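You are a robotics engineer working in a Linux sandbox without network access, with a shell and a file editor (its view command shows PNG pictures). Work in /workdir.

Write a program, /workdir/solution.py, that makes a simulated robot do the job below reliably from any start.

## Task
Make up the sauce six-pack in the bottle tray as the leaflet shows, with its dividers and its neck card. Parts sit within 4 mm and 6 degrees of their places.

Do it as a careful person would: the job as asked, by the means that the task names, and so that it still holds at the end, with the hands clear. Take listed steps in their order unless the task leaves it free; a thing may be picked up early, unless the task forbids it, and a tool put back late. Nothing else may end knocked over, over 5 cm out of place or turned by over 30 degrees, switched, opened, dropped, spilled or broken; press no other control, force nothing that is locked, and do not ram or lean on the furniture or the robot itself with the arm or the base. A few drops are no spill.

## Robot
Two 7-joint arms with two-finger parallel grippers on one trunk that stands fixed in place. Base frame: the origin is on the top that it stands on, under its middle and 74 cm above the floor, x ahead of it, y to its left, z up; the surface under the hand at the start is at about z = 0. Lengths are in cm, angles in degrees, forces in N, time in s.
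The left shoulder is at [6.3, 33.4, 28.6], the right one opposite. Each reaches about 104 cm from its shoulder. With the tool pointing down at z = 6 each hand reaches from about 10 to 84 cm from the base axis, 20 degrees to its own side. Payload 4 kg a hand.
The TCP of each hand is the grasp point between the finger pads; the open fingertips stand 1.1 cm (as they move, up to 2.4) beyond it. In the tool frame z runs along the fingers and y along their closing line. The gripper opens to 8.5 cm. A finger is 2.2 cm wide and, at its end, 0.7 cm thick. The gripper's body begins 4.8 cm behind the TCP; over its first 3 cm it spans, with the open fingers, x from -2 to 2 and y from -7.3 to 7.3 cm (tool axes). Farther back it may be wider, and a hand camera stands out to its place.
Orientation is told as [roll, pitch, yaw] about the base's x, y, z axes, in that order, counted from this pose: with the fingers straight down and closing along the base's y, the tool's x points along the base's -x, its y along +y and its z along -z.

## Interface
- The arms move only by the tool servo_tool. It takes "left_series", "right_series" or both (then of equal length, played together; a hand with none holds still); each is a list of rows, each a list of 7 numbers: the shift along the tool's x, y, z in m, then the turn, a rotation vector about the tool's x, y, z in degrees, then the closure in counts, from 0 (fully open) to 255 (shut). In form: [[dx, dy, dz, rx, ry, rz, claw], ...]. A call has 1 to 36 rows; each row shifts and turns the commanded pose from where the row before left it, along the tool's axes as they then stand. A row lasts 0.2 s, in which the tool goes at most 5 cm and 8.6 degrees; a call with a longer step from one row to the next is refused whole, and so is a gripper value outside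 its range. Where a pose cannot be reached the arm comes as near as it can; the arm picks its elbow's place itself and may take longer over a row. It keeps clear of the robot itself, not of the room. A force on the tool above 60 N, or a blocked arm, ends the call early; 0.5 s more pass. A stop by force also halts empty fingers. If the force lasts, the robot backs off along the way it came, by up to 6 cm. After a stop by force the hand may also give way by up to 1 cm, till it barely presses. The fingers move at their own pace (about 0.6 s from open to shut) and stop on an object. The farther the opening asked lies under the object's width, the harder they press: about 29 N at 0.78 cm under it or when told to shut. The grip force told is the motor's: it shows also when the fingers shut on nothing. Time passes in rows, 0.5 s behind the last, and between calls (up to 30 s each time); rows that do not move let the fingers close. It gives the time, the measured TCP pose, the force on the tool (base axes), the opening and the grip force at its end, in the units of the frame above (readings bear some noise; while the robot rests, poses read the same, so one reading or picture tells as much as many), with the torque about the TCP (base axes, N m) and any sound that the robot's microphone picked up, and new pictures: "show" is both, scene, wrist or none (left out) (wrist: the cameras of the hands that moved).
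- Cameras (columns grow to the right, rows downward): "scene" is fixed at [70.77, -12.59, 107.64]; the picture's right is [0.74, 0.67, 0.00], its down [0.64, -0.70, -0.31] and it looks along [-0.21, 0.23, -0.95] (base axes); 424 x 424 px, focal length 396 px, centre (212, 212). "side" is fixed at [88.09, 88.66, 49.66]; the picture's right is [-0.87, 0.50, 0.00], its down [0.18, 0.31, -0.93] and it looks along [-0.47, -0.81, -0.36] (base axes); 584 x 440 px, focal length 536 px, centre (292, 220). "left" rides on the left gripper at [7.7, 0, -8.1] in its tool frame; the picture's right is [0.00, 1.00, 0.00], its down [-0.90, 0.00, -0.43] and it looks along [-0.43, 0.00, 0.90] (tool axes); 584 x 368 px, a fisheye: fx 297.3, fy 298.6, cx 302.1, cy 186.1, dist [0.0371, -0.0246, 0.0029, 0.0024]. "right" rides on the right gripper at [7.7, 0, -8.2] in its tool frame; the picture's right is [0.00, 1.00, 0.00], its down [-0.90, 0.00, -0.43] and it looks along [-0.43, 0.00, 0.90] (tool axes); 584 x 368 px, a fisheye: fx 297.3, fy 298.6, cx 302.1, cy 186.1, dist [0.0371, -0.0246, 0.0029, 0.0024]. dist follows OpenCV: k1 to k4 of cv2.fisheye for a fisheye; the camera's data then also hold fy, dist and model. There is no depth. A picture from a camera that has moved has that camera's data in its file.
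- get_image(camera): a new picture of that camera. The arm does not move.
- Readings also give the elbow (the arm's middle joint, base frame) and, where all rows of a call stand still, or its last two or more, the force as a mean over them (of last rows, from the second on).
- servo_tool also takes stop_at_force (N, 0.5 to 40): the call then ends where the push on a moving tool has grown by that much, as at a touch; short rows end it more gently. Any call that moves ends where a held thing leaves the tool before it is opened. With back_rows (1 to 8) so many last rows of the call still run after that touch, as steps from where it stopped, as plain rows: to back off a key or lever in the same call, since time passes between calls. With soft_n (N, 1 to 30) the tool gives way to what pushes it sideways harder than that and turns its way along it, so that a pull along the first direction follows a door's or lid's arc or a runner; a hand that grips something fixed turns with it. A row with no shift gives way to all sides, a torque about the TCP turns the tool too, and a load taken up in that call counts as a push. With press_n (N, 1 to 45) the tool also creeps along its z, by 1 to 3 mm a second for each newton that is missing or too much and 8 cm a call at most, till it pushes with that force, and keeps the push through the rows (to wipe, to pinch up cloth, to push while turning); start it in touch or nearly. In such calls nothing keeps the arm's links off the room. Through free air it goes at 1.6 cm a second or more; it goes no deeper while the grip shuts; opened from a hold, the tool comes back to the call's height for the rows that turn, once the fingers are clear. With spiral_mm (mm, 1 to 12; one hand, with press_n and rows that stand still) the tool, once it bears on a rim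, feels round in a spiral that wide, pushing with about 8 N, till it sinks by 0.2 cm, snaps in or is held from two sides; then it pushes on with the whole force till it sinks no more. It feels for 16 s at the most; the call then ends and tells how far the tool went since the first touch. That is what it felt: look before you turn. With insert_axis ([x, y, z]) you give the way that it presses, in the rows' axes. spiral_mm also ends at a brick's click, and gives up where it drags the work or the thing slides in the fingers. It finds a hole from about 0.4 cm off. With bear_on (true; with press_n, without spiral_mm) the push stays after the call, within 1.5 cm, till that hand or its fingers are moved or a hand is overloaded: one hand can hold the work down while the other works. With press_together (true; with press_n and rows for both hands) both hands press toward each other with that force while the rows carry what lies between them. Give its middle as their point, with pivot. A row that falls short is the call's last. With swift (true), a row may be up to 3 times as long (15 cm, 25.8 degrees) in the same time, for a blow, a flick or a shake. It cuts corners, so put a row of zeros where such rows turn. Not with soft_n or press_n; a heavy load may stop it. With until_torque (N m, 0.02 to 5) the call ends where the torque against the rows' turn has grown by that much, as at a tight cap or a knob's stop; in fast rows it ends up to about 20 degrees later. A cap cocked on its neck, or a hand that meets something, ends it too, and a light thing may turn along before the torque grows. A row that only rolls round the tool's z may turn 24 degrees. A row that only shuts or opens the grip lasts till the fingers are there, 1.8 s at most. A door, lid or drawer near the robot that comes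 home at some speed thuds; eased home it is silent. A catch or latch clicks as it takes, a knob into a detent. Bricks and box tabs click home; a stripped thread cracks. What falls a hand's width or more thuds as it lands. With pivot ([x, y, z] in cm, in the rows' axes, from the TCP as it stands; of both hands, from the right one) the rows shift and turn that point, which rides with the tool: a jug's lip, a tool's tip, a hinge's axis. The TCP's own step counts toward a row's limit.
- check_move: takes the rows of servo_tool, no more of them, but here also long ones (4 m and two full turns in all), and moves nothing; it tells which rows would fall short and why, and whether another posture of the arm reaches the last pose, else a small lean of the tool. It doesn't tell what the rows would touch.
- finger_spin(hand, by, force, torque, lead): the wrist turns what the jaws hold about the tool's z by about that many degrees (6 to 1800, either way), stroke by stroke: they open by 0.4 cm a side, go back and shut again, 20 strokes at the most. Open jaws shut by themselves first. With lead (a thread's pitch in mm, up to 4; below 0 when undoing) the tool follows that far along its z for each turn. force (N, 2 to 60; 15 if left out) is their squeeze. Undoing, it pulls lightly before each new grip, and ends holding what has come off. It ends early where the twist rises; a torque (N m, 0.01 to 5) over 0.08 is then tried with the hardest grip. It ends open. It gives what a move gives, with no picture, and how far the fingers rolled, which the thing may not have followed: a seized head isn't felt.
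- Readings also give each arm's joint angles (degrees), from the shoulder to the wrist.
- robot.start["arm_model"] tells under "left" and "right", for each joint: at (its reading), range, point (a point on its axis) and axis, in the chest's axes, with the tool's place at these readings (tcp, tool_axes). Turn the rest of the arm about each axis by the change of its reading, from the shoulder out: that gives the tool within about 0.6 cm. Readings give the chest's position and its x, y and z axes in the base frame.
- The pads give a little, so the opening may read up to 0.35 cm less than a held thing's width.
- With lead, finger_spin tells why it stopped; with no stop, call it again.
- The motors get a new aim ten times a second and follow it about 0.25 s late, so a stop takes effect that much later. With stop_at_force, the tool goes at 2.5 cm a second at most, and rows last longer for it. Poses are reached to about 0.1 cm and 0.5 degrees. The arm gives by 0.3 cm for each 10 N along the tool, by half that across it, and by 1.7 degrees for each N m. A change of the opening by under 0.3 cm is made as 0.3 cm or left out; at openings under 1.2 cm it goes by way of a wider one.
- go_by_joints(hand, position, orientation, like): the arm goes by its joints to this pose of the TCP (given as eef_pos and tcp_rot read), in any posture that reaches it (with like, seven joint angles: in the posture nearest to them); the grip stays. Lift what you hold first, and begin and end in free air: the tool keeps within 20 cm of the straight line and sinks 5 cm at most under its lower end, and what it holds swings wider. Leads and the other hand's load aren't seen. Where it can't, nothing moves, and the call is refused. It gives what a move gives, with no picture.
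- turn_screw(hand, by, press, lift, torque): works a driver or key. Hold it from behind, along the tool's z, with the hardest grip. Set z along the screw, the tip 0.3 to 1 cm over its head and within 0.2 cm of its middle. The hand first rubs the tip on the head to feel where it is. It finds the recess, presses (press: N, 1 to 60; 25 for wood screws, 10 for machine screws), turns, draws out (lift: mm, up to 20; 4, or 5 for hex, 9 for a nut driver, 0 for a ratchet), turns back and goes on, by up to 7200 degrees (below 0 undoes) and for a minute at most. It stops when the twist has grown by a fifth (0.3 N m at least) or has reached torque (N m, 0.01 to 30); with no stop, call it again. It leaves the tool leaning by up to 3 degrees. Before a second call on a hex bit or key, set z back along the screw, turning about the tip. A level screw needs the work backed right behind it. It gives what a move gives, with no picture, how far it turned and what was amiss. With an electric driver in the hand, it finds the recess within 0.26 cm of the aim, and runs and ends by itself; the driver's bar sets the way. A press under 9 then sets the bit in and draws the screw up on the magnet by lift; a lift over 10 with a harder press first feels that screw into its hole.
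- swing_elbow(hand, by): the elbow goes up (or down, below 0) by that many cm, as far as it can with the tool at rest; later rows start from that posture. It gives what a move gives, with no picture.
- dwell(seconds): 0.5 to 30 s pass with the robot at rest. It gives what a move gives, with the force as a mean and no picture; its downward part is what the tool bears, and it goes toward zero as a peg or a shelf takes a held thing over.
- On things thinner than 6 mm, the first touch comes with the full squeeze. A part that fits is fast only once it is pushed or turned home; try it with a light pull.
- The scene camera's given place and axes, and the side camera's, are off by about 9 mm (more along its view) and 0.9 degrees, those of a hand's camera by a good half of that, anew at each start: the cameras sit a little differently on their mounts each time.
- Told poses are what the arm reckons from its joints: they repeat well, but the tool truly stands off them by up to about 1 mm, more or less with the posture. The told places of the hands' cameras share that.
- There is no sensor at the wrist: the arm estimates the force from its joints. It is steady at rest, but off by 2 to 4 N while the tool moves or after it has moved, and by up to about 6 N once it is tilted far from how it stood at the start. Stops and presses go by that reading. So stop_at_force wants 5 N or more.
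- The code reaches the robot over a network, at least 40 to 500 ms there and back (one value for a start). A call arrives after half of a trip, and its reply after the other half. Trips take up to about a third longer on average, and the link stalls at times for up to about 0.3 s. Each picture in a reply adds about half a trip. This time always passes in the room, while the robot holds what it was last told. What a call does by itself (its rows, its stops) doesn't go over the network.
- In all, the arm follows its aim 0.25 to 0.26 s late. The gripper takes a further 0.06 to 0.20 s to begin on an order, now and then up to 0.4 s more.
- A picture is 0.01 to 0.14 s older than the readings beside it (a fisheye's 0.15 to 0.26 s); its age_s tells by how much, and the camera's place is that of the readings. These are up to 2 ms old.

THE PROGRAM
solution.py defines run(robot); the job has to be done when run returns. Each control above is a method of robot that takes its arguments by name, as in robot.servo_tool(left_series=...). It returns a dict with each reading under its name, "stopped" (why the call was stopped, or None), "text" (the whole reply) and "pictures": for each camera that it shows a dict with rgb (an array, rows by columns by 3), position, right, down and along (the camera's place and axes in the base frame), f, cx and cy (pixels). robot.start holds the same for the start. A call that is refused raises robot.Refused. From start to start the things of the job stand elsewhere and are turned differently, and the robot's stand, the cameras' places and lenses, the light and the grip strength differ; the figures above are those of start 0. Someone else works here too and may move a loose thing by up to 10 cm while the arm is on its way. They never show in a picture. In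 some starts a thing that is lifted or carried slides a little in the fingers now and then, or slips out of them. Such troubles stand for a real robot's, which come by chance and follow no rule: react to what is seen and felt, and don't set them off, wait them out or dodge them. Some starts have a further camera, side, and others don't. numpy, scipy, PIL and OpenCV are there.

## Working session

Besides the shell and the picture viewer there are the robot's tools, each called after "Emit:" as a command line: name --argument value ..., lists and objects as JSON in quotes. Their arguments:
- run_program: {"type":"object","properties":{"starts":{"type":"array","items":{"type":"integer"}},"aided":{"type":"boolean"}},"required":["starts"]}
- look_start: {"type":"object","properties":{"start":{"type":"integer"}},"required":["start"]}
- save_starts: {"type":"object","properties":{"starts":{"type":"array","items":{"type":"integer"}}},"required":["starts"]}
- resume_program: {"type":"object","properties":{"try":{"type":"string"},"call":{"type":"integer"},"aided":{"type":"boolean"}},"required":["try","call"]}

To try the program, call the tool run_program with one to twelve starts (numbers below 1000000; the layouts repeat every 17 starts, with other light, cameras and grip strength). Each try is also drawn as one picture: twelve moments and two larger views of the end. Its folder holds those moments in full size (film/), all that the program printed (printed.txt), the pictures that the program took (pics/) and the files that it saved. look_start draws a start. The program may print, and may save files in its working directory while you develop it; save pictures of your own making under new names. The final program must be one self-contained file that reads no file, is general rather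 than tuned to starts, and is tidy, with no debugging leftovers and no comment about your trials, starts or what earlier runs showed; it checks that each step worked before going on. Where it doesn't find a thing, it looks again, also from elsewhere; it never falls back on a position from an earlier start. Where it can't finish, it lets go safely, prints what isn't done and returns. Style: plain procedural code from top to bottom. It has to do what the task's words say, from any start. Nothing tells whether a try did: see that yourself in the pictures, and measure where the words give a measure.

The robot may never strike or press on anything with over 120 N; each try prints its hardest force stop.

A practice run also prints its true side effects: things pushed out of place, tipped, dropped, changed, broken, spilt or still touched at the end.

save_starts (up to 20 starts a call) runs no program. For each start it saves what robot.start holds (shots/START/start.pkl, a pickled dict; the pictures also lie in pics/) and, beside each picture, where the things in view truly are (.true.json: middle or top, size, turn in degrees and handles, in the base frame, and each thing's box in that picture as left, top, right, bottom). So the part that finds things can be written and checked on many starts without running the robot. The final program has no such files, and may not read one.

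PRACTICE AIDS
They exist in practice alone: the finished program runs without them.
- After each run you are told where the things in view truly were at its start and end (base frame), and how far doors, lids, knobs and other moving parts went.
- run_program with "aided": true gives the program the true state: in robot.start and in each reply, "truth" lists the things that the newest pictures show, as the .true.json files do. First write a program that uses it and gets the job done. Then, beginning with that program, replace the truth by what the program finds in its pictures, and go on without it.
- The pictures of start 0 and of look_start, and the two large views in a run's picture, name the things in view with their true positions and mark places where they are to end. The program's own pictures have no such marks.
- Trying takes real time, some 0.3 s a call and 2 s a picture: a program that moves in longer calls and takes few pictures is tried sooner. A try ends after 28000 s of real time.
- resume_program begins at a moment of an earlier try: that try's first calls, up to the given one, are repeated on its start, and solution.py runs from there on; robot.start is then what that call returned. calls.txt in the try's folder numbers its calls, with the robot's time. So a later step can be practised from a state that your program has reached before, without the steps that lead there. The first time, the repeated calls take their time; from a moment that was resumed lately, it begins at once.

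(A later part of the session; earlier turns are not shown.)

```bash
cd /workdir && ls -la . src dev tmp runs && cat src/10_base.py
```

```text
.:
total 72
drwxr-xr-x  9 agent agent  4096 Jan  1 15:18 .
drwxr-xr-x 22 root  root   4096 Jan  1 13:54 ..
drwxr-xr-x  2 agent agent  4096 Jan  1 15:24 dev
drwxr-xr-x  2 agent agent  4096 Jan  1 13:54 pics
drwxr-xr-x 18 agent agent  4096 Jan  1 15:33 runs
drwxr-xr-x 19 agent agent  4096 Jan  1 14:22 shots
-rw-r--r--  1 agent agent 31765 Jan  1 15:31 solution.py
drwxr-xr-x  2 agent agent  4096 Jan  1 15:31 src
drwxr-xr-x  3 agent agent  4096 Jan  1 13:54 start0
drwxr-xr-x  2 agent agent  4096 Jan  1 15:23 tmp

dev:
total 56
drwxr-xr-x 2 agent agent 4096 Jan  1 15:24 .
drwxr-xr-x 9 agent agent 4096 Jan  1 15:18 ..
-rw-r--r-- 1 agent agent 6241 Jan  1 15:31 aided.py
-rw-r--r-- 1 agent agent 1787 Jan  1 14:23 base.py
-rw-r--r-- 1 agent agent 1568 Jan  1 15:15 cam.py
-rw-r--r-- 1 agent agent  661 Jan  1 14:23 e1.py
-rw-r--r-- 1 agent agent  613 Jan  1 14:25 e2.py
-rw-r--r-- 1 agent agent 1373 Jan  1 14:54 e3.py
-rw-r--r-- 1 agent agent 1419 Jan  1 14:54 e4.py
-rw-r--r-- 1 agent agent 1540 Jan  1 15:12 e5.py
-rw-r--r-- 1 agent agent 1131 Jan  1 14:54 kin.py
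-rw-r--r-- 1 agent agent  701 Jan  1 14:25 mont.py
-rw-r--r-- 1 agent agent  698 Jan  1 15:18 truthjob.py

runs:
total 72
drwxr-xr-x 18 agent agent 4096 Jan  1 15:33 .
drwxr-xr-x  9 agent agent 4096 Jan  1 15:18 ..
drwxr-xr-x  4 agent agent 4096 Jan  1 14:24 002_start0
drwxr-xr-x  4 agent agent 4096 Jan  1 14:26 003_start0
drwxr-xr-x  4 agent agent 4096 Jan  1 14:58 004_start0
drwxr-xr-x  4 agent agent 4096 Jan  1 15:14 005_start0
drwxr-xr-x  4 agent agent 4096 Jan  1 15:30 006_start0
drwxr-xr-x  4 agent agent 4096 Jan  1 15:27 006_start2
drwxr-xr-x  4 agent agent 4096 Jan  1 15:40 007_start1
drwxr-xr-x  4 agent agent 4096 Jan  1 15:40 007_start10
drwxr-xr-x  4 agent agent 4096 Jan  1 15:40 007_start13
drwxr-xr-x  4 agent agent 4096 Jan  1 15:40 007_start14
drwxr-xr-x  4 agent agent 4096 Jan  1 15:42 007_start3
drwxr-xr-x  4 agent agent 4096 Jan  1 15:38 007_start4
drwxr-xr-x  4 agent agent 4096 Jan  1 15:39 007_start5
drwxr-xr-x  4 agent agent 4096 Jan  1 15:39 007_start6
drwxr-xr-x  4 agent agent 4096 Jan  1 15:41 007_start7
drwxr-xr-x  4 agent agent 4096 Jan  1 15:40 007_start8

src:
total 36
drwxr-xr-x 2 agent agent  4096 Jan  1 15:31 .
drwxr-xr-x 9 agent agent  4096 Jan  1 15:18 ..
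-rw-r--r-- 1 agent agent  2439 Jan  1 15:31 10_base.py
-rw-r--r-- 1 agent agent 16050 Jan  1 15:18 20_arm.py
-rw-r--r-- 1 agent agent  6337 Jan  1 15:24 40_plan.py

tmp:
total 12496
drwxr-xr-x 2 agent agent    4096 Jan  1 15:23 .
drwxr-xr-x 9 agent agent    4096 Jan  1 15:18 ..
-rw-r--r-- 1 agent agent    1154 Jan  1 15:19 a.txt
-rw-r--r-- 1 agent agent    1040 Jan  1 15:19 b.txt
-rw-r--r-- 1 agent agent    1089 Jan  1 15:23 f2.py
-rw-r--r-- 1 agent agent    1579 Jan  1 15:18 feas.py
-rw-r--r-- 1 agent agent     669 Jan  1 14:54 k.py
-rw-r--r-- 1 agent agent    1496 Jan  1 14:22 leaf.py
-rw-r--r-- 1 agent agent 3371664 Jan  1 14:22 leaf0.png
-rw-r--r-- 1 agent agent 3793919 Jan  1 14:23 leaf1.png
-rw-r--r-- 1 agent agent 1102926 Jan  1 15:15 m.png
-rw-r--r-- 1 agent agent     905 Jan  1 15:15 r.py
-rw-r--r-- 1 agent agent 2320215 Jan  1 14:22 scenes0.png
-rw-r--r-- 1 agent agent 2151048 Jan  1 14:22 scenes1.png
-rw-r--r-- 1 agent agent     566 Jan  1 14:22 summ.py
"""Make up the sauce six-pack: dividers, bottles and neck card, in the leaflet's order.

Lengths are in cm. A pose is a 4 x 4 matrix in the base frame. The frame of a part has its
origin in the middle of its foot, x along its length and z up.
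"""
import itertools

import cv2
import numpy as np
from scipy.spatial.transform import Rotation

# ---------------------------------------------------------------- the parts

PITCH = 5.3
CARD_THICKNESS = 0.3
TRAY = (8.1, 5.45, 5.2)
TRAY_FLOOR = 0.3
RACK_FLOOR = 0.6
DIVIDER_HEIGHT = 5.8
DIVIDER_HALF = {"long": 8.6, "short": 5.95}
BOTTLE_HEIGHT = 12.9
BOTTLE_RADIUS = 2.3
CAP_RADIUS = 1.3
NECK_CARD = (7.8, 5.15, 6.4)
NECK_CARD_SEAT = 9.3
COLOURS = ("green", "red", "yellow")

# The leaflet's steps: the part, and its place in the tray (x, y, z, yaw).
STEPS = [
    ("long", (0, 0, TRAY_FLOOR, 0)),
    ("short", (-PITCH / 2, 0, TRAY_FLOOR, 90)),
    ("short", (PITCH / 2, 0, TRAY_FLOOR, 90)),
    ("green", (0, PITCH / 2, TRAY_FLOOR, 0)),
    ("green", (0, -PITCH / 2, TRAY_FLOOR, 0)),
    ("red", (PITCH, PITCH / 2, TRAY_FLOOR, 0)),
    ("red", (-PITCH, -PITCH / 2, TRAY_FLOOR, 0)),
    ("yellow", (-PITCH, PITCH / 2, TRAY_FLOOR, 0)),
    ("yellow", (PITCH, -PITCH / 2, TRAY_FLOOR, 0)),
    ("card", (0, 0, NECK_CARD_SEAT, 0)),
]

HANDS = ("left", "right")
OPEN = 8.5


class Trouble(Exception):
    """A step that did not work."""


# ---------------------------------------------------------------- poses

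def frame(x=0.0, y=0.0, z=0.0, yaw=0.0, pitch=0.0, roll=0.0):
    T = np.eye(4)
    T[:3, :3] = Rotation.from_euler("xyz", [roll, pitch, yaw], degrees=True).as_matrix()
    T[:3, 3] = x, y, z
    return T


DOWN = frame(pitch=180)
inv = np.linalg.inv


def nudge(v):
    """The pose of a shift v[:3] and a rotation vector v[3:] in degrees."""
    T = np.eye(4)
    T[:3, :3] = cv2.Rodrigues(np.radians(np.asarray(v[3:6], float)))[0]
    T[:3, 3] = v[:3]
    return T


def twist(T):
    """The inverse of nudge."""
    return np.r_[T[:3, 3], Rotation.from_matrix(T[:3, :3]).as_rotvec(degrees=True)]


def carry(T, points):
    return np.asarray(points, float) @ T[:3, :3].T + T[:3, 3]


def raised(T, height):
    T = np.array(T)
    T[..., 2, 3] += height
    return T


def yaw_of(T):
    return np.degrees(np.arctan2(T[1, 0], T[0, 0]))


def lean_of(T):
    return np.degrees(np.arccos(np.clip(T[..., 2, 2], -1, 1)))


def norm(v):
    return np.sqrt(np.sum(np.square(v), axis=-1))
```

```bash
cd /workdir && cat src/20_arm.py
```

```text
# ---------------------------------------------------------------- kinematics

def arm_model(start, hand):
    """Joint axes and tool pose of an arm that stands straight up."""
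    told = start["arm_model"][hand]
    chest = np.eye(4)
    chest[:3, :3] = np.array(start["chest axes"]).T
    chest[:3, 3] = start["chest position"]
    tool = np.eye(4)
    tool[:3, :3] = Rotation.from_matrix(np.array(told["tool_axes"]).T).as_matrix()
    tool[:3, 3] = told["tcp"]
    axes = np.array(told["axis"]) @ chest[:3, :3].T
    arm = {"point": carry(chest, told["point"]), "axis": axes / norm(axes)[:, None], "tool": chest @ tool}
    tools, points, axes = forward(arm, -np.radians(told["at"])[None])
    return {"point": points[0], "axis": axes[0], "tool": tools[0], "range": np.radians(told["range"])}


def turns(axis, angles):
    K = np.cross(np.eye(3), axis)
    return np.eye(3) + np.sin(angles)[:, None, None] * K + (1 - np.cos(angles))[:, None, None] * (K @ K)


def forward(arm, q):
    """Tool poses, joint points and joint axes for rows of joint angles."""
    T = np.tile(np.eye(4), (len(q), 1, 1))
    step = T.copy()
    points, axes = [], []
    for point, axis, angles in zip(arm["point"], arm["axis"], q.T):
        points.append(T[:, :3, :3] @ point + T[:, :3, 3])
        axes.append(T[:, :3, :3] @ axis)
        step[:, :3, :3] = turns(axis, angles)
        step[:, :3, 3] = point - step[:, :3, :3] @ point
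        T = T @ step
    return T @ arm["tool"], np.stack(points, 1), np.stack(axes, 1)


def track(arm, q, goals, rounds=4):
    """The least change of the joints that brings the tool to the goals, and whether it does."""
    for _ in range(rounds + 1):
        T, points, axes = forward(arm, q)
        turn = 0.5 * np.cross(T[:, :3, :3], goals[:, :3, :3], axis=1).sum(2)
        miss = np.c_[(goals[:, :3, 3] - T[:, :3, 3]) / 30, turn]
        J = np.concatenate([np.cross(axes, T[:, None, :3, 3] - points) / 30, axes], 2)
        change = J @ np.linalg.solve(J.transpose(0, 2, 1) @ J + 1e-4 * np.eye(6), miss[..., None])
        q = q + np.clip(change[..., 0], -0.4, 0.4)
    return q, norm(miss) < 2e-3


def postures(arm, goals, swivels=(0, -30, 30, -60, 60)):
    """Elbow-up postures for tool poses: the joint angles and the index of each one's goal."""
    index, swivel, flip = (np.array(v) for v in zip(*itertools.product(range(len(goals)), swivels, (1, -1))))
    goals = np.asarray(goals)[index]
    height = arm["point"][:, 2]
    upper, fore, hand = height[3] - height[1], height[5] - height[3], arm["tool"][2, 3] - height[5]
    wrist = goals[:, :3, 3] - hand * goals[:, :3, 2] - [*arm["point"][0, :2], height[1]]
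    a = np.zeros((len(index), 7))
    a[:, 2] = np.radians(swivel)
    a[:, 3] = np.arccos(np.clip((norm(wrist) ** 2 - upper ** 2 - fore ** 2) / (2 * upper * fore), -1, 0.99))
    out, up = fore * np.sin(a[:, 3]), upper + fore * np.cos(a[:, 3])
    ahead, aside = out * np.cos(a[:, 2]), out * np.sin(a[:, 2])
    a[:, 1] = np.arccos(np.clip(wrist[:, 2] / np.hypot(ahead, up), -1, 1)) - np.arctan2(ahead, up)
    a[:, 0] = np.arctan2(wrist[:, 1], wrist[:, 0]) - np.arctan2(aside, ahead * np.cos(a[:, 1]) + up * np.sin(a[:, 1]))
    signs = np.sign(arm["axis"].sum(1))
    M = (forward(arm, a * signs)[0][:, :3, :3] @ arm["tool"][:3, :3].T).transpose(0, 2, 1)
    M = M @ goals[:, :3, :3] @ arm["tool"][:3, :3].T
    a[:, 4] = np.arctan2(flip * M[:, 1, 2], flip * M[:, 0, 2])
    a[:, 5] = flip * np.arccos(np.clip(M[:, 2, 2], -1, 1))
    a[:, 6] = np.arctan2(flip * M[:, 2, 1], -flip * M[:, 2, 0])
    q, reached = track(arm, a * signs, goals)
    q = (q + np.pi) % (2 * np.pi) - np.pi
    good = reached & (joint_room(arm, q).min(1) > np.radians(2)) & (np.abs(q[:, 4]) < np.radians(125))
    return q[good], index[good]


def joint_room(arm, q):
    return np.minimum(q - arm["range"][:, 0], arm["range"][:, 1] - q)


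# ---------------------------------------------------------------- clearance

def finger_reach(opening):
    """How far the fingertips stand beyond the TCP."""
    return 2.3 - 1.2 * (opening / OPEN) ** 2.5


def hand_balls(opening):
    """Balls (x, y, z, radius) that fill the hand, in the tool frame."""
    tip, half = finger_reach(opening), opening / 2
    balls = [(0, 0, -11.5, 4.1), (0, 0, -16, 4.1), (0, 0, -21, 4.2), (0, 0, -26, 4.5), (0, 0, -31, 5.4),
             (5.3, 0, -11, 2.0), (-4.2, 0, -10, 2.4)]
    for s in (-1, 1):
        balls += [(0, 2 * s, -7.2, 2.6), (7.9, s, -9.8, 2.2), (6, 2.6 * s, -15.2, 2.7),
                  (0, s * (half + 1.7), tip - 5.1, 1.65), (0, s * (4.8 + 0.1 * opening), -6.2 - 0.2 * opening, 1.7),
                  (0, s * (3.3 + 0.3 * opening), -4.5 - 0.15 * opening, 1.6)]
        for x in (-0.55, 0.55):
            balls += [(x, s * (half + 0.35), tip - 0.5, 0.55), (x, s * (half + 0.65), tip - 1.5, 0.65),
                      (x, s * (half + 0.65), tip - 2.9, 0.7)]
    return np.array(balls)


def link_balls(points):
    """Balls along the upper arm and the forearm, for rows of joint points."""
    balls = [np.c_[points[:, a] + share * (points[:, b] - points[:, a]), np.full(len(points), radius)]
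             for a, b, share, radius in [(1, 3, 0, 6.8), (1, 3, 0.2, 6.8), (1, 3, 0.4, 5.5), (1, 3, 0.6, 5.0),
                                         (1, 3, 0.8, 6.3), (1, 3, 1, 6.8), (3, 5, 0.25, 6.0), (3, 5, 0.5, 4.5),
                                         (3, 5, 0.75, 4.5)]]
    return np.stack(balls, 1)


def solid(T, x, y, z, radius=0.0):
    """A box over the ranges x, y and z of the frame T, grown sideways by a radius."""
    low, high = np.array([x, y, z], float).T
    return inv(T @ frame(*(low + high) / 2))[:3], (high - low) / 2, radius


def fixed_solids(arms):
    """The camera mast and the two arm bases."""
    solids = [solid(frame(), (0, 0), (0, 0), (0, 9), 5.6), solid(frame(), (-9, 4), (0, 0), (8, 12.5), 4.0),
              solid(frame(-0.5, 0, 11, pitch=-12.5), (0, 0), (0, 0), (0, 63), 3.5),
              solid(frame(-13, 0, 80), (-3, 3), (-7, 7), (-9, 9), 5.0)]
    for arm in arms.values():
        solids.append(solid(frame(*arm["point"][0, :2]), (-2, 0), (0, 0), (0, 26), 5.2))
    return solids


def distance_to(solids, points):
    """The distance from each point to the nearest solid."""
    nearest = points[..., 2].copy()
    for into, half, radius in solids:
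        d = np.abs(points @ into[:, :3].T + into[:, 3]) - half
        side = np.hypot(np.maximum(d[..., 0], 0), np.maximum(d[..., 1], 0)) - radius
        side += np.minimum(np.maximum(d[..., 0], d[..., 1]), 0)
        gap = np.hypot(np.maximum(side, 0), np.maximum(d[..., 2], 0)) + np.minimum(np.maximum(side, d[..., 2]), 0)
        nearest = np.minimum(nearest, gap)
    return nearest


def ball_gap(a, b):
    return (norm(a[:, :, None, :3] - b[:, None, :, :3]) - a[:, :, None, 3] - b[:, None, :, 3]).min((1, 2))


def placed_balls(tools, balls):
    centres = balls[:, :3] @ tools[:, :3, :3].transpose(0, 2, 1) + tools[:, None, :3, 3]
    return np.concatenate([centres, np.broadcast_to(balls[:, 3:], (len(tools), len(balls), 1))], 2)


def surroundings(job, hand, opening, solids, load=None, rested=False):
    """What a move of one arm has to keep apart: its hand and load, the solids and the other arm."""
    other = other_hand(hand)
    q = rest_posture(job, other) if rested else joints(job, other)
    tool, points, _ = forward(job["arms"][other], q[None])
    balls = hand_balls(opening)
    if load is not None:
        balls = np.r_[balls, np.c_[load, np.full(len(load), 0.2)]]
    wide = np.array([(0, 0, -z, r) for z, r in ((3, 8), (12, 10), (22, 5), (31, 5.5))], float)
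    return {"arm": job["arms"][hand], "balls": balls, "solids": solids + job["fixed"],
            "other": np.concatenate([link_balls(points), placed_balls(tool, wide)], 1)}


def clearance(room, q):
    """The least gap between the arm and anything else, for rows of joint angles."""
    tools, points, _ = forward(room["arm"], q)
    hand, links = placed_balls(tools, room["balls"]), link_balls(points)
    moving = np.concatenate([hand, links[:, 2:]], 1)
    gap = (distance_to(room["solids"], moving[..., :3]) - moving[..., 3]).min(1)
    return np.minimum.reduce([gap, ball_gap(hand, links[:, :4]) - 0.5,
                              ball_gap(np.concatenate([hand, links], 1), room["other"]) - 1.0])


def other_hand(hand):
    return HANDS[1 - HANDS.index(hand)]


# ---------------------------------------------------------------- planning

def strain(arm, q):
    """How awkward postures are: near joint limits, with a straight wrist or with the elbow swung out."""
    near_limit = np.maximum(1 - joint_room(arm, q) / np.radians([25, 15, 25, 10, 25, 10, 20]), 0)
    straight = np.maximum(1 - np.abs(q[:, [5, 3]]) / np.radians([20, 35]), 0)
    return 3 * (near_limit ** 2).sum(1) + 2 * (straight ** 2).sum(1) + 0.7 * q[:, 2] ** 2 + 0.15 * q[:, 4] ** 2


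def strokes(room, goals, height, least=0.1):
    """Postures from which the tool can go straight down by height to one of the goals.

    Returns the joint angles at the top of each stroke, the index of its goal and its cost.
    """
    arm, goals = room["arm"], np.asarray(goals)
    balls = placed_balls(goals, room["balls"])
    free = np.flatnonzero((distance_to(room["solids"], balls[..., :3]) - balls[..., 3]).min(1) > least)
    if not len(free):
        return np.zeros((0, 7)), free, np.zeros(0)
    q, index = postures(arm, goals[free])
    index = free[index]
    cost = np.zeros(len(q))
    steps = int(np.ceil(height / 3))
    for step in range(steps + 1):
        if not len(q):
            break
        before = q
        q, good = track(arm, q, raised(goals[index], height * step / max(steps, 1)), 2)
        gap = clearance(room, q)
        swing = np.abs(q - before).max(1)
        good &= (gap > least) & (joint_room(arm, q).min(1) > np.radians(2)) & (swing < np.radians(20))
        cost = np.maximum(cost, strain(arm, q) + 8 * swing ** 2 + 2 * np.maximum(1 - gap / 2.5, 0) ** 2)
        q, index, cost = q[good], index[good], cost[good]
    return q, index, cost


def travel(a, b):
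    """A measure of the time between postures."""
    return np.abs(a - b).max(-1) + 0.2 * norm((a - b)[..., :6])


def between(a, b, step=2.0):
    change = np.degrees(np.abs(b - a)) * [1, 1, 1, 1, 0.6, 0.6, 0.25]
    return np.linspace(a, b, int(change.max() / step) + 2)


def route(room, start, goal, keep=None):
    """Postures to go through, in straight lines of the joints, without touching anything.

    keep is a direction in the tool frame that has to stay roughly upright on the way.
    """
    arm = room["arm"]
    ends = np.array([start, goal])
    end_gaps = clearance(room, ends)
    end_tools = forward(arm, ends)[0]

    def passable(a, b):
        q = between(a, b)
        tools = forward(arm, q)[0]
        if keep is not None and (tools[:, 2, :3] @ keep).min() < np.cos(np.radians(30)):
            return False
        away = norm(tools[:, None, :3, 3] - end_tools[:, :3, 3])
        needed = np.minimum((end_gaps - 0.3 + 0.1 * away).min(1), 1.5)
        return bool(np.all(clearance(room, q) > needed))

    if passable(start, goal):
        return [goal]
    random = np.random.default_rng(0)
    for spread in (0.3, 0.6, 1.0, 1.5):
        count = 150
        share = random.choice([0, 0, 0.25, 0.5, 0.75, 1, 1], (count, 1))
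        q = start + share * (goal - start)
        tools = forward(arm, q)[0]
        tools[:, :3, 3] += spread * np.c_[random.normal(0, 8, (count, 2)), random.uniform(0, 20, count)]
        q = track(arm, q, tools, 6)[0]
        q = np.clip(q, arm["range"][:, 0] + 0.1, arm["range"][:, 1] - 0.1)
        q = q[clearance(room, q) > 1.5]
        q = q[np.argsort(travel(start, q) + travel(q, goal) + forward(arm, q)[0][:, 2, 3] / 40)][:60]
        firsts, lasts = [], []
        for via in q:
            first, last = passable(start, via), passable(via, goal)
            if first and last:
                return [via, goal]
            firsts += [via] * first
            lasts += [via] * last
        pairs = sorted(itertools.product(firsts, lasts),
                       key=lambda p: travel(start, p[0]) + travel(*p) + travel(p[1], goal))
        for first, last in pairs[:60]:
            if passable(first, last):
                return [first, last, goal]
    return None


# ---------------------------------------------------------------- moving

def joints(job, hand):
    return np.radians(job["reading"][hand + "_joint angles"])


def tool_pose(job, hand):
    roll, pitch, yaw = job["reading"][hand + "_tcp_rot"]
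    return frame(*job["reading"][hand + "_eef_pos"], yaw, pitch, roll) @ DOWN


def opening_of(job, hand):
    return job["reading"][hand + "_opening"]


def rows_to(job, hand, goal, step):
    """Rows of servo_tool from the commanded pose straight to the goal."""
    T = job["aim"][hand]
    shift = goal[:3, 3] - T[:3, 3]
    turn = twist(inv(T) @ goal)[3:]
    count = int(max(norm(shift) / step, norm(turn) / (2 * step))) + 1
    rows = []
    for _ in range(count):
        move = np.r_[T[:3, :3].T @ shift, turn] / count
        rows.append([*(move[:3] / 100).tolist(), *move[3:].tolist(), job["claw"][hand]])
        T = T @ nudge(move)
    return rows


def slide_to(job, hand, goal, step=3.0, **options):
    """Move the tool in a straight line. Returns why it stopped early, or None."""
    rows = rows_to(job, hand, goal, step)
    for first in range(0, len(rows), 36):
        job["reading"] = job["robot"].servo_tool(**{hand + "_series": rows[first:first + 36]}, show="none", **options)
        stopped = job["reading"]["stopped"]
        if stopped:
            break
    now = tool_pose(job, hand)
    miss = twist(inv(goal) @ now)
    if not stopped and (norm(miss[:3]) > 0.6 or norm(miss[3:]) > 2.5):
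        stopped = "fell short"
    job["aim"][hand] = now if stopped else goal
    return stopped


def set_grip(job, hand, opening):
    job["claw"][hand] = int(round(255 * (1 - opening / OPEN)))
    job["reading"] = job["robot"].servo_tool(**{hand + "_series": [[0] * 6 + [job["claw"][hand]]]}, show="none")
    return opening_of(job, hand)


def pieces(arm, a, b):
    """Cut a line of the joints so that the tool stays close to a straight line on each piece."""
    places = forward(arm, np.linspace(a, b, 15))[0][:, :3, 3]
    bow = norm(places - np.linspace(places[0], places[-1], 15)).max()
    if bow < 14 and places[:, 2].min() > min(places[0, 2], places[-1, 2]) - 3:
        return [b]
    return pieces(arm, a, (a + b) / 2) + pieces(arm, (a + b) / 2, b)


def swing_to(job, hand, q, goal=None):
    """One move by the joints. Returns why it did not arrive, or None."""
    if goal is None:
        goal = forward(job["arms"][hand], q[None])[0][0]
    angles = Rotation.from_matrix((goal @ DOWN)[:3, :3]).as_euler("xyz", degrees=True)
    try:
        job["reading"] = job["robot"].go_by_joints(hand=hand, position=goal[:3, 3].tolist(),
                                                   orientation=angles.tolist(), like=np.degrees(q).tolist())
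    except job["robot"].Refused as refusal:
        return f"refused: {refusal}"
    stopped = job["reading"]["stopped"]
    job["aim"][hand] = tool_pose(job, hand) if stopped else goal
    if not stopped and np.abs(joints(job, hand) - q).max() > np.radians(25):
        return "another posture"
    return stopped


def follow(job, hand, way):
    """Go through the postures of a route. Returns why the arm did not arrive, or None."""
    for via in way:
        for q in pieces(job["arms"][hand], joints(job, hand), via):
            stopped = swing_to(job, hand, q)
            if stopped:
                return stopped
    return None


def rest_posture(job, hand):
    """The arm turned out to its own side with the hand high, clear of the work and of the other arm."""
    arm = job["arms"][hand]
    q = np.radians([0, -10, 0, 85, 0, 100, 0.0])
    q[0] = np.radians(105) * np.sign(arm["point"][0, 1]) * np.sign(arm["axis"][0, 2])
    q[6] = np.clip(joints(job, hand)[6], -2.5, 2.5)
    return q
```

```bash
cd /workdir && cat src/40_plan.py dev/truthjob.py dev/aided.py dev/cam.py dev/mont.py
```

```text
# ---------------------------------------------------------------- shapes

def solids_of(thing):
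    """The room that a thing takes up."""
    kind, T = thing["kind"], thing["pose"]
    if kind in COLOURS:
        return [solid(T, (0, 0), (0, 0), (0, 8.6), BOTTLE_RADIUS), solid(T, (0, 0), (0, 0), (0, BOTTLE_HEIGHT), CAP_RADIUS)]
    if kind in DIVIDER_HALF:
        half = DIVIDER_HALF[kind]
        return [solid(T, (-half, half), (-0.15, 0.15), (0, DIVIDER_HEIGHT))]
    if kind == "card":
        x, y, z = NECK_CARD
        return [solid(T, (-x, x), (-y, y), (0, 0.3)), solid(T, (-5, 5), (-0.15, 0.15), (0, z))]
    if kind == "tray":
        x, y, z = TRAY
        walls = [solid(T, (-x, x), sorted((s * y, s * (y - 0.3))), (0, z)) for s in (-1, 1)]
        walls += [solid(T, sorted((s * x, s * (x - 0.3))), (-y, y), (0, z)) for s in (-1, 1)]
        return walls + [solid(T, (-x - 2, x + 2), (-y - 2, y + 2), (0, 0.8))]
    if kind == "rack":
        return [solid(T, (-4, 4), (-5.5, 5.5), (0, 2.2))]
    board = T @ frame(0, -9.65, 0, roll=-36)
    return [solid(board, (-22, 22), (-0.7, 3), (-1, 33.5)), solid(T, (-22, 22), (-1, 10.5), (0, 13))]


def solids_except(job, *left_out):
    return [s for thing in job["things"] if not any(thing is t for t in left_out) for s in solids_of(thing)]


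def outline_points(kind):
    """Points over the outside of a part, in its frame."""
    if kind in COLOURS:
        return np.array([(BOTTLE_RADIUS * np.cos(a), BOTTLE_RADIUS * np.sin(a), z)
                         for a in np.radians(range(0, 360, 45)) for z in (0, 3.6, 7.2)])
    if kind == "card":
        x, y, _ = NECK_CARD
        return np.array([(a, b, 0) for a in np.linspace(-x, x, 8) for b in np.linspace(-y, y, 5)])
    half = DIVIDER_HALF[kind]
    return np.array([(a, 0, z) for a in np.linspace(-half, half, 9) for z in (0, 2.9, DIVIDER_HEIGHT)])


# ---------------------------------------------------------------- grips

# For each kind of part: its width in the grip, the opening around it, and the opening that lets it go.
WIDTHS = {"long": (0.3, 2.6, 1.5), "short": (0.3, 2.6, 1.5), "card": (0.3, 3.0, 1.2),
          **{colour: (2 * CAP_RADIUS, 5.0, 3.5) for colour in COLOURS}}
LIFT = 7.5


def grips_for(kind):
    """Tool poses in the frame of a part, each with a cost: the hand may lean along the pads."""
    if kind in COLOURS:
        height, beyond, spots = 11.95, 0.9, [0]
    elif kind == "card":
        height, beyond, spots = NECK_CARD[2] - 0.7, 1.2, [0, -2.4, 2.4]
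    else:
        height, beyond, spots = DIVIDER_HEIGHT - 1.1, 0.9, [0, -4.8, 4.8] if kind == "long" else [-2.2, 2.2]
    return [(frame(x, 0, height, pitch=lean) @ DOWN @ frame(z=-beyond), (lean / 20) ** 2 + 0.5 * (lean != 0) + 0.3 * abs(x))
            for lean in (0, -10, 10, -20, 20, -30, 30, -40, 40, -48, 48) for x in spots]


def likenesses(kind):
    """The turns that leave a part looking the same."""
    return [frame(yaw=yaw) for yaw in range(0, 360, 30 if kind in COLOURS else 180)]


def options(room, T, kind, grips, height):
    """Ways to reach a part at the pose T: joint angles above it, index of the grip, turned pose, cost."""
    pairs = [(g, T @ turn) for g in range(len(grips)) for turn in likenesses(kind)]
    q, index, cost = strokes(room, [pose @ grips[g] for g, pose in pairs], height)
    return q, np.array([pairs[i][0] for i in index], int), [pairs[i][1] for i in index], cost


def plan_transfer(job, part, place, hands=HANDS):
    """The best ways to take a part and bring it to a place, best first."""
    kind = part["kind"]
    _, around, release = WIDTHS[kind]
    grips, grip_costs = zip(*grips_for(kind))
    solids = solids_except(job, part)
    plans = []
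    for hand in hands:
        take = options(surroundings(job, hand, around, solids, rested=True), part["pose"], kind, grips, LIFT)
        put = options(surroundings(job, hand, release, solids, rested=True), place, kind, grips, LIFT)
        if not len(take[0]) or not len(put[0]):
            continue
        cost = (take[3] + np.array(grip_costs)[take[1]] + 0.15 * travel(joints(job, hand), take[0]))[:, None] + put[3]
        cost += 0.4 * travel(take[0][:, None], put[0]) + (hand != job["busy"])
        cost[take[1][:, None] != put[1]] = np.inf
        for i in np.argsort(cost.min(1))[:6]:
            k = cost[i].argmin()
            if np.isfinite(cost[i, k]):
                plans.append({"hand": hand, "cost": cost[i, k], "grip": grips[take[1][i]], "q_take": take[0][i],
                              "take": take[2][i], "q_put": put[0][k], "put": put[2][k]})
    return sorted(plans, key=lambda plan: plan["cost"])


# ---------------------------------------------------------------- going and looking

CAMERA = frame(7.7, 0, -8.15)
CAMERA_LEAN = 25.5


def go(job, hand, q, solids, load=None, keep=None):
    """Bring an arm to a posture through free air."""
    for _ in range(2):
        room = surroundings(job, hand, opening_of(job, hand), solids, load)
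        way = route(room, joints(job, hand), q, keep)
        if way is None:
            raise Trouble(f"the {hand} arm finds no free way")
        stopped = follow(job, hand, way)
        if stopped != "another posture":
            break
    if stopped:
        raise Trouble(f"the {hand} arm did not arrive ({stopped})")


def make_way(job, hand, solids):
    """Put the other arm to rest, so that this one can work."""
    other = other_hand(hand)
    rest = rest_posture(job, other)
    if np.abs(joints(job, other) - rest).max() > np.radians(15):
        go(job, other, rest, solids)
    job["busy"] = hand


def viewpoints(job, hand, target, distances, solids, leans=(0, 15, -15)):
    """Postures from which the hand's camera has the target in plain view: angles, tool poses and costs."""
    goals, costs = [], []
    for distance, yaw, lean in itertools.product(distances, range(0, 360, 30), leans):
        sight = frame(pitch=-CAMERA_LEAN + 9)[:3, 2]
        goals.append(frame(*target, yaw, lean) @ DOWN @ frame(*(-distance * sight)) @ inv(CAMERA))
        costs.append(((lean - leans[0]) / 20) ** 2 + abs(distance - distances[0]) / 8)
    room = surroundings(job, hand, opening_of(job, hand), solids, rested=True)
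    q, index, cost = strokes(room, goals, 0, least=1.5)
    return q, np.array(goals)[index], cost + np.array(costs)[index]
def kind_of(name):
    for k in ('long','short','green','red','yellow','card','tray','leaflet'):
        if k in name: return k
def things_from(truth):
    out=[]
    for t in truth:
        out.append({'kind':kind_of(t['name']),'pose':frame(t['centre'][0],t['centre'][1],t['foot_top_z'][0],t['yaw'])})
    tray=[t for t in out if t['kind']=='tray']
    if tray: out.append({'kind':'rack','pose':tray[0]['pose']@frame(-25,5)})
    return out
def new_job(robot,start):
    job={'robot':robot,'reading':start,'arms':{h:arm_model(start,h) for h in HANDS},'claw':{h:0 for h in HANDS},'busy':None}
    job['fixed']=fixed_solids(job['arms']);job['aim']={h:tool_pose(job,h) for h in HANDS}
    return job
import pickle
LOG=[]
_f=open('log.txt','w')
_print=print
def print(*a): _print(*a,file=_f,flush=True)
def snap(job,cam,tag,**kw):
    r=job['robot'].get_image(camera=cam)
    LOG.append(dict(tag=tag,cam=cam,pic=r['pictures'][cam],r={k:v for k,v in job['reading'].items() if k not in('pictures','truth')},truth=r.get('truth'),**kw))
    return r.get('truth')
def update(job,truth,skip=None):
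    for kind in set(kind_of(t['name']) for t in truth):
        seen=[t for t in truth if kind_of(t['name'])==kind]
        mine=[t for t in job['things'] if t['kind']==kind]
        new=things_from(seen)[:len(seen)]
        best=None
        if len(mine)<len(seen):
            job['things']=[t for t in job['things'] if t['kind']!=kind]+new;continue
        for perm in itertools.permutations(range(len(mine)),len(seen)):
            c=sum(norm(mine[i]['pose'][:2,3]-n['pose'][:2,3]) for i,n in zip(perm,new))
            if best is None or c<best[0]: best=(c,perm)
        for i,n,t in zip(best[1],new,seen):
            if mine[i] is skip: continue
            d=norm(mine[i]['pose'][:3,3]-n['pose'][:3,3])
            if d>0.5 or t['tilt']>5: print('   MOVED',kind,mine[i]['pose'][:3,3].round(1),'->',t['centre'],t['yaw'],'tilt',t['tilt'],'t',job['reading']['t'])
            if not mine[i].get('done'): mine[i]['pose']=n['pose']
def inhand(job,hand,kind,grip,tag):
    truth=snap(job,hand,tag,kind=kind,grip=grip)
    T=tool_pose(job,hand)@inv(grip)
    h={'card':3.2,'long':2.9,'short':2.9}.get(kind,6.45)
    c=carry(T,[0,0,h])
    ts=sorted([t for t in truth if kind_of(t['name'])==kind],key=lambda t:norm(np.array(t['centre'])-c))
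    r=job['reading']
    if not ts: print('  ',tag,'not seen');return
    t=ts[0];d=T[:3,:3].T@(np.array(t['centre'])-c)
    print('  ',tag,'t',r['t'],'off',d.round(2),'tilt',t['tilt'],'open',r[hand+'_opening'],r[hand+'_grip_force'],'F',r[hand+'_ft_force'],'SLID' if norm(d)>.25 or t['tilt']>1 else '')
    return d
def run(robot):
    job=new_job(robot,robot.start)
    try: work(job)
    except Trouble as e:
        print('TROUBLE',e)
    finally: pickle.dump(LOG,open('log.pkl','wb'))
def work(job):
    robot=job['robot']
    job['things']=[];update(job,robot.start['truth'])
    lid=[solid(frame(),(-200,200),(-200,200),(0,28))]
    for h in HANDS:
        T=tool_pose(job,h)
        if T[2,3]<33: slide_to(job,h,raised(T,33-T[2,3]))
    for h,targets in (('left',[(52,48),(15,52)]),('right',[(50,12),(20,12),(50,-25),(18,-25)])):
        for t in targets:
            q,G,c=viewpoints(job,h,(*t,0),(52,),lid,leans=(10,0,-10,20))
            i=np.argmin(c+.6*travel(joints(job,h),q))
            go(job,h,q[i],lid);update(job,snap(job,h,'survey'))
        go(job,h,rest_posture(job,h),lid)
    update(job,snap(job,'scene','survey'))
    tray=[t for t in job['things'] if t['kind']=='tray'][0]['pose']
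    job['things'].append({'kind':'rack','pose':tray@frame(-25,5)})
    print('survey done',job['reading']['t'],len(job['things']))
    calibrated=set()
    todo=list(STEPS);fails=0
    while todo:
        kind,pl=todo[0]
        place=tray@frame(*pl)
        for attempt in range(4):
            best=None
            for part in [t for t in job['things'] if t['kind']==kind and not t.get('done')]:
                P=plan_transfer(job,part,place)
                if P and (best is None or P[0]['cost']<best[0]['cost']): best=(P[0],part)
            if best is None: raise Trouble('no plan')
            p,part=best;h=p['hand'];grip=p['grip'];width,around,release=WIDTHS[kind]
            print(kind,h,'lean',round(180-lean_of(grip)),'cost',round(p['cost'],1),'t',job['reading']['t'])
            make_way(job,h,solids_except(job))
            if h not in calibrated:
                calibrated.add(h);seen=[]
                q,G,c=viewpoints(job,h,tray[:3,3]+[0,0,3],(26,32),solids_except(job),leans=(0,15,-15))
                for k in range(4):
                    like=sum(3*np.maximum(G[:,:3,0]@g[:3,0],0)**2 for g in seen)
                    i=np.argmin(c+like+.5*travel(joints(job,h),q));seen.append(G[i])
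                    go(job,h,q[i],solids_except(job));update(job,snap(job,h,'tray'))
            set_grip(job,h,around)
            go(job,h,p['q_take'],solids_except(job))
            before=part['pose'].copy()
            update(job,snap(job,h,'pre',kind=kind,grip=grip))
            if norm(before[:3,3]-part['pose'][:3,3])<0.5: break
        s=slide_to(job,h,p['take']@grip,stop_at_force=12)
        if s: print('  descent stopped',s);update(job,snap(job,h,'blocked'));raise Trouble('descent')
        set_grip(job,h,0);inhand(job,h,kind,grip,'grip')
        try:
            s=slide_to(job,h,raised(p['take']@grip,LIFT),2.0)
            if s: raise Trouble('lift '+s)
            inhand(job,h,kind,grip,'lift')
            go(job,h,p['q_put'],solids_except(job,part),carry(inv(grip),outline_points(kind)),inv(grip)[:3,2])
            d=inhand(job,h,kind,grip,'above')
            if opening_of(job,h)<0.1: raise Trouble('empty')
        except Trouble as e:
            T=tool_pose(job,h)@inv(grip)
            print('  LOST',e,'from',p['take'][:3,3].round(1),'at',T[:3,3].round(1),'t',job['reading']['t'],[l for l in job['reading']['text'].split('\n') if 'ound' in l or 'hud' in l])
            job['reading']=robot.dwell(seconds=1);set_grip(job,h,around)
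            tr=snap(job,h,'lost',kind=kind);update(job,tr);tr=snap(job,'scene','lost');update(job,tr)
            fails+=1
            if fails>5 or any(t['tilt']>12 for t in tr): raise
            continue
        todo.pop(0)
        goal=p['put']@grip
        if norm(d)>.25: goal=p['put']@frame(-d[0]*(1.8 if kind in COLOURS else 1.2),0,-d[2])@grip
        s=slide_to(job,h,goal,stop_at_force=10)
        print('   insert',s and s[:70],twist(inv(goal)@tool_pose(job,h)).round(2),[l for l in job['reading']['text'].split('\n') if 'sound' in l])
        inhand(job,h,kind,grip,'down')
        set_grip(job,h,release);slide_to(job,h,raised(goal,LIFT))
        part['pose']=place;part['done']=True
        update(job,snap(job,h,'after',kind=kind))
    go(job,h,rest_posture(job,h),solids_except(job))
    for t in snap(job,'scene','end'):
        print(t['name'],carry(inv(tray),t['centre']).round(1),t['tilt'],t['foot_top_z'])
import numpy as np, cv2
def proj(p,P):
    d=np.asarray(P,float)-p['position']
    x,y,z=d@p['right'],d@p['down'],d@p['along']
    if p.get('model')=='fisheye':
        r=np.hypot(x,y);th=np.arctan2(r,z);k=p['dist']
        td=th*(1+k[0]*th**2+k[1]*th**4+k[2]*th**6+k[3]*th**8)
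        s=td/np.maximum(r,1e-9)
        return np.stack([p['cx']+p['f']*x*s,p['cy']+p['fy']*y*s],-1)
    return np.stack([p['cx']+p['f']*x/z,p['cy']+p['f']*y/z],-1)
def rect(p,o,ex,ey,xr,yr,ppc=50,grid=True):
    u,v=np.meshgrid(np.arange(xr[0]*ppc,xr[1]*ppc)/ppc,np.arange(yr[1]*ppc,yr[0]*ppc,-1)/ppc)
    m=proj(p,np.array(o)+u[...,None]*np.array(ex)+v[...,None]*np.array(ey)).astype(np.float32)
    im=cv2.remap(p['rgb'],m[...,0],m[...,1],cv2.INTER_CUBIC)
    if grid:
        ov=im.copy()
        for x in range(int(np.ceil(xr[0])),int(xr[1])+1):
            X=int((x-xr[0])*ppc);cv2.line(ov,(X,0),(X,9999),(255,0,255),1);cv2.putText(im,str(x),(X+2,12),0,.4,(0,255,0),1)
        for y in range(int(np.ceil(yr[0])),int(yr[1])+1):
            Y=int((yr[1]-y)*ppc);cv2.line(ov,(0,Y),(9999,Y),(255,0,255),1);cv2.putText(im,str(y),(2,Y-2),0,.4,(0,255,0),1)
        im=cv2.addWeighted(im,.7,ov,.3,0)
    return im
import json,glob
from PIL import Image
def loadpic(f):
    p=json.load(open(f.replace('.png','.json')))
    p={k:(np.array(v) if isinstance(v,list) else v) for k,v in p.items()}
    p['rgb']=np.array(Image.open(f).convert('RGB'));p['file']=f
    return p
def loadrun(d): return [loadpic(f) for f in sorted(glob.glob(d+'/pics/*.png')) if not f.split('/')[-1].startswith('000_')]
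import sys,pickle,numpy as np,cv2
from PIL import Image
def mont(ims,cols,scale=1.0):
    ims=[cv2.resize(i,None,fx=scale,fy=scale,interpolation=cv2.INTER_CUBIC if scale>1 else cv2.INTER_AREA) if scale!=1 else i for i in ims]
    h=max(i.shape[0] for i in ims);w=max(i.shape[1] for i in ims)
    rows=(len(ims)+cols-1)//cols
    W=np.zeros((rows*h,cols*w,3),np.uint8)
    for k,i in enumerate(ims): W[k//cols*h:k//cols*h+i.shape[0],k%cols*w:k%cols*w+i.shape[1]]=i
    return W
if __name__=='__main__':
    L=pickle.load(open(sys.argv[1],'rb'))
    idx=eval(sys.argv[2]);cols=int(sys.argv[3]);sc=float(sys.argv[4])
    Image.fromarray(mont([L[i]['pic']['rgb'] for i in idx],cols,sc)).save('tmp/m.png')
```

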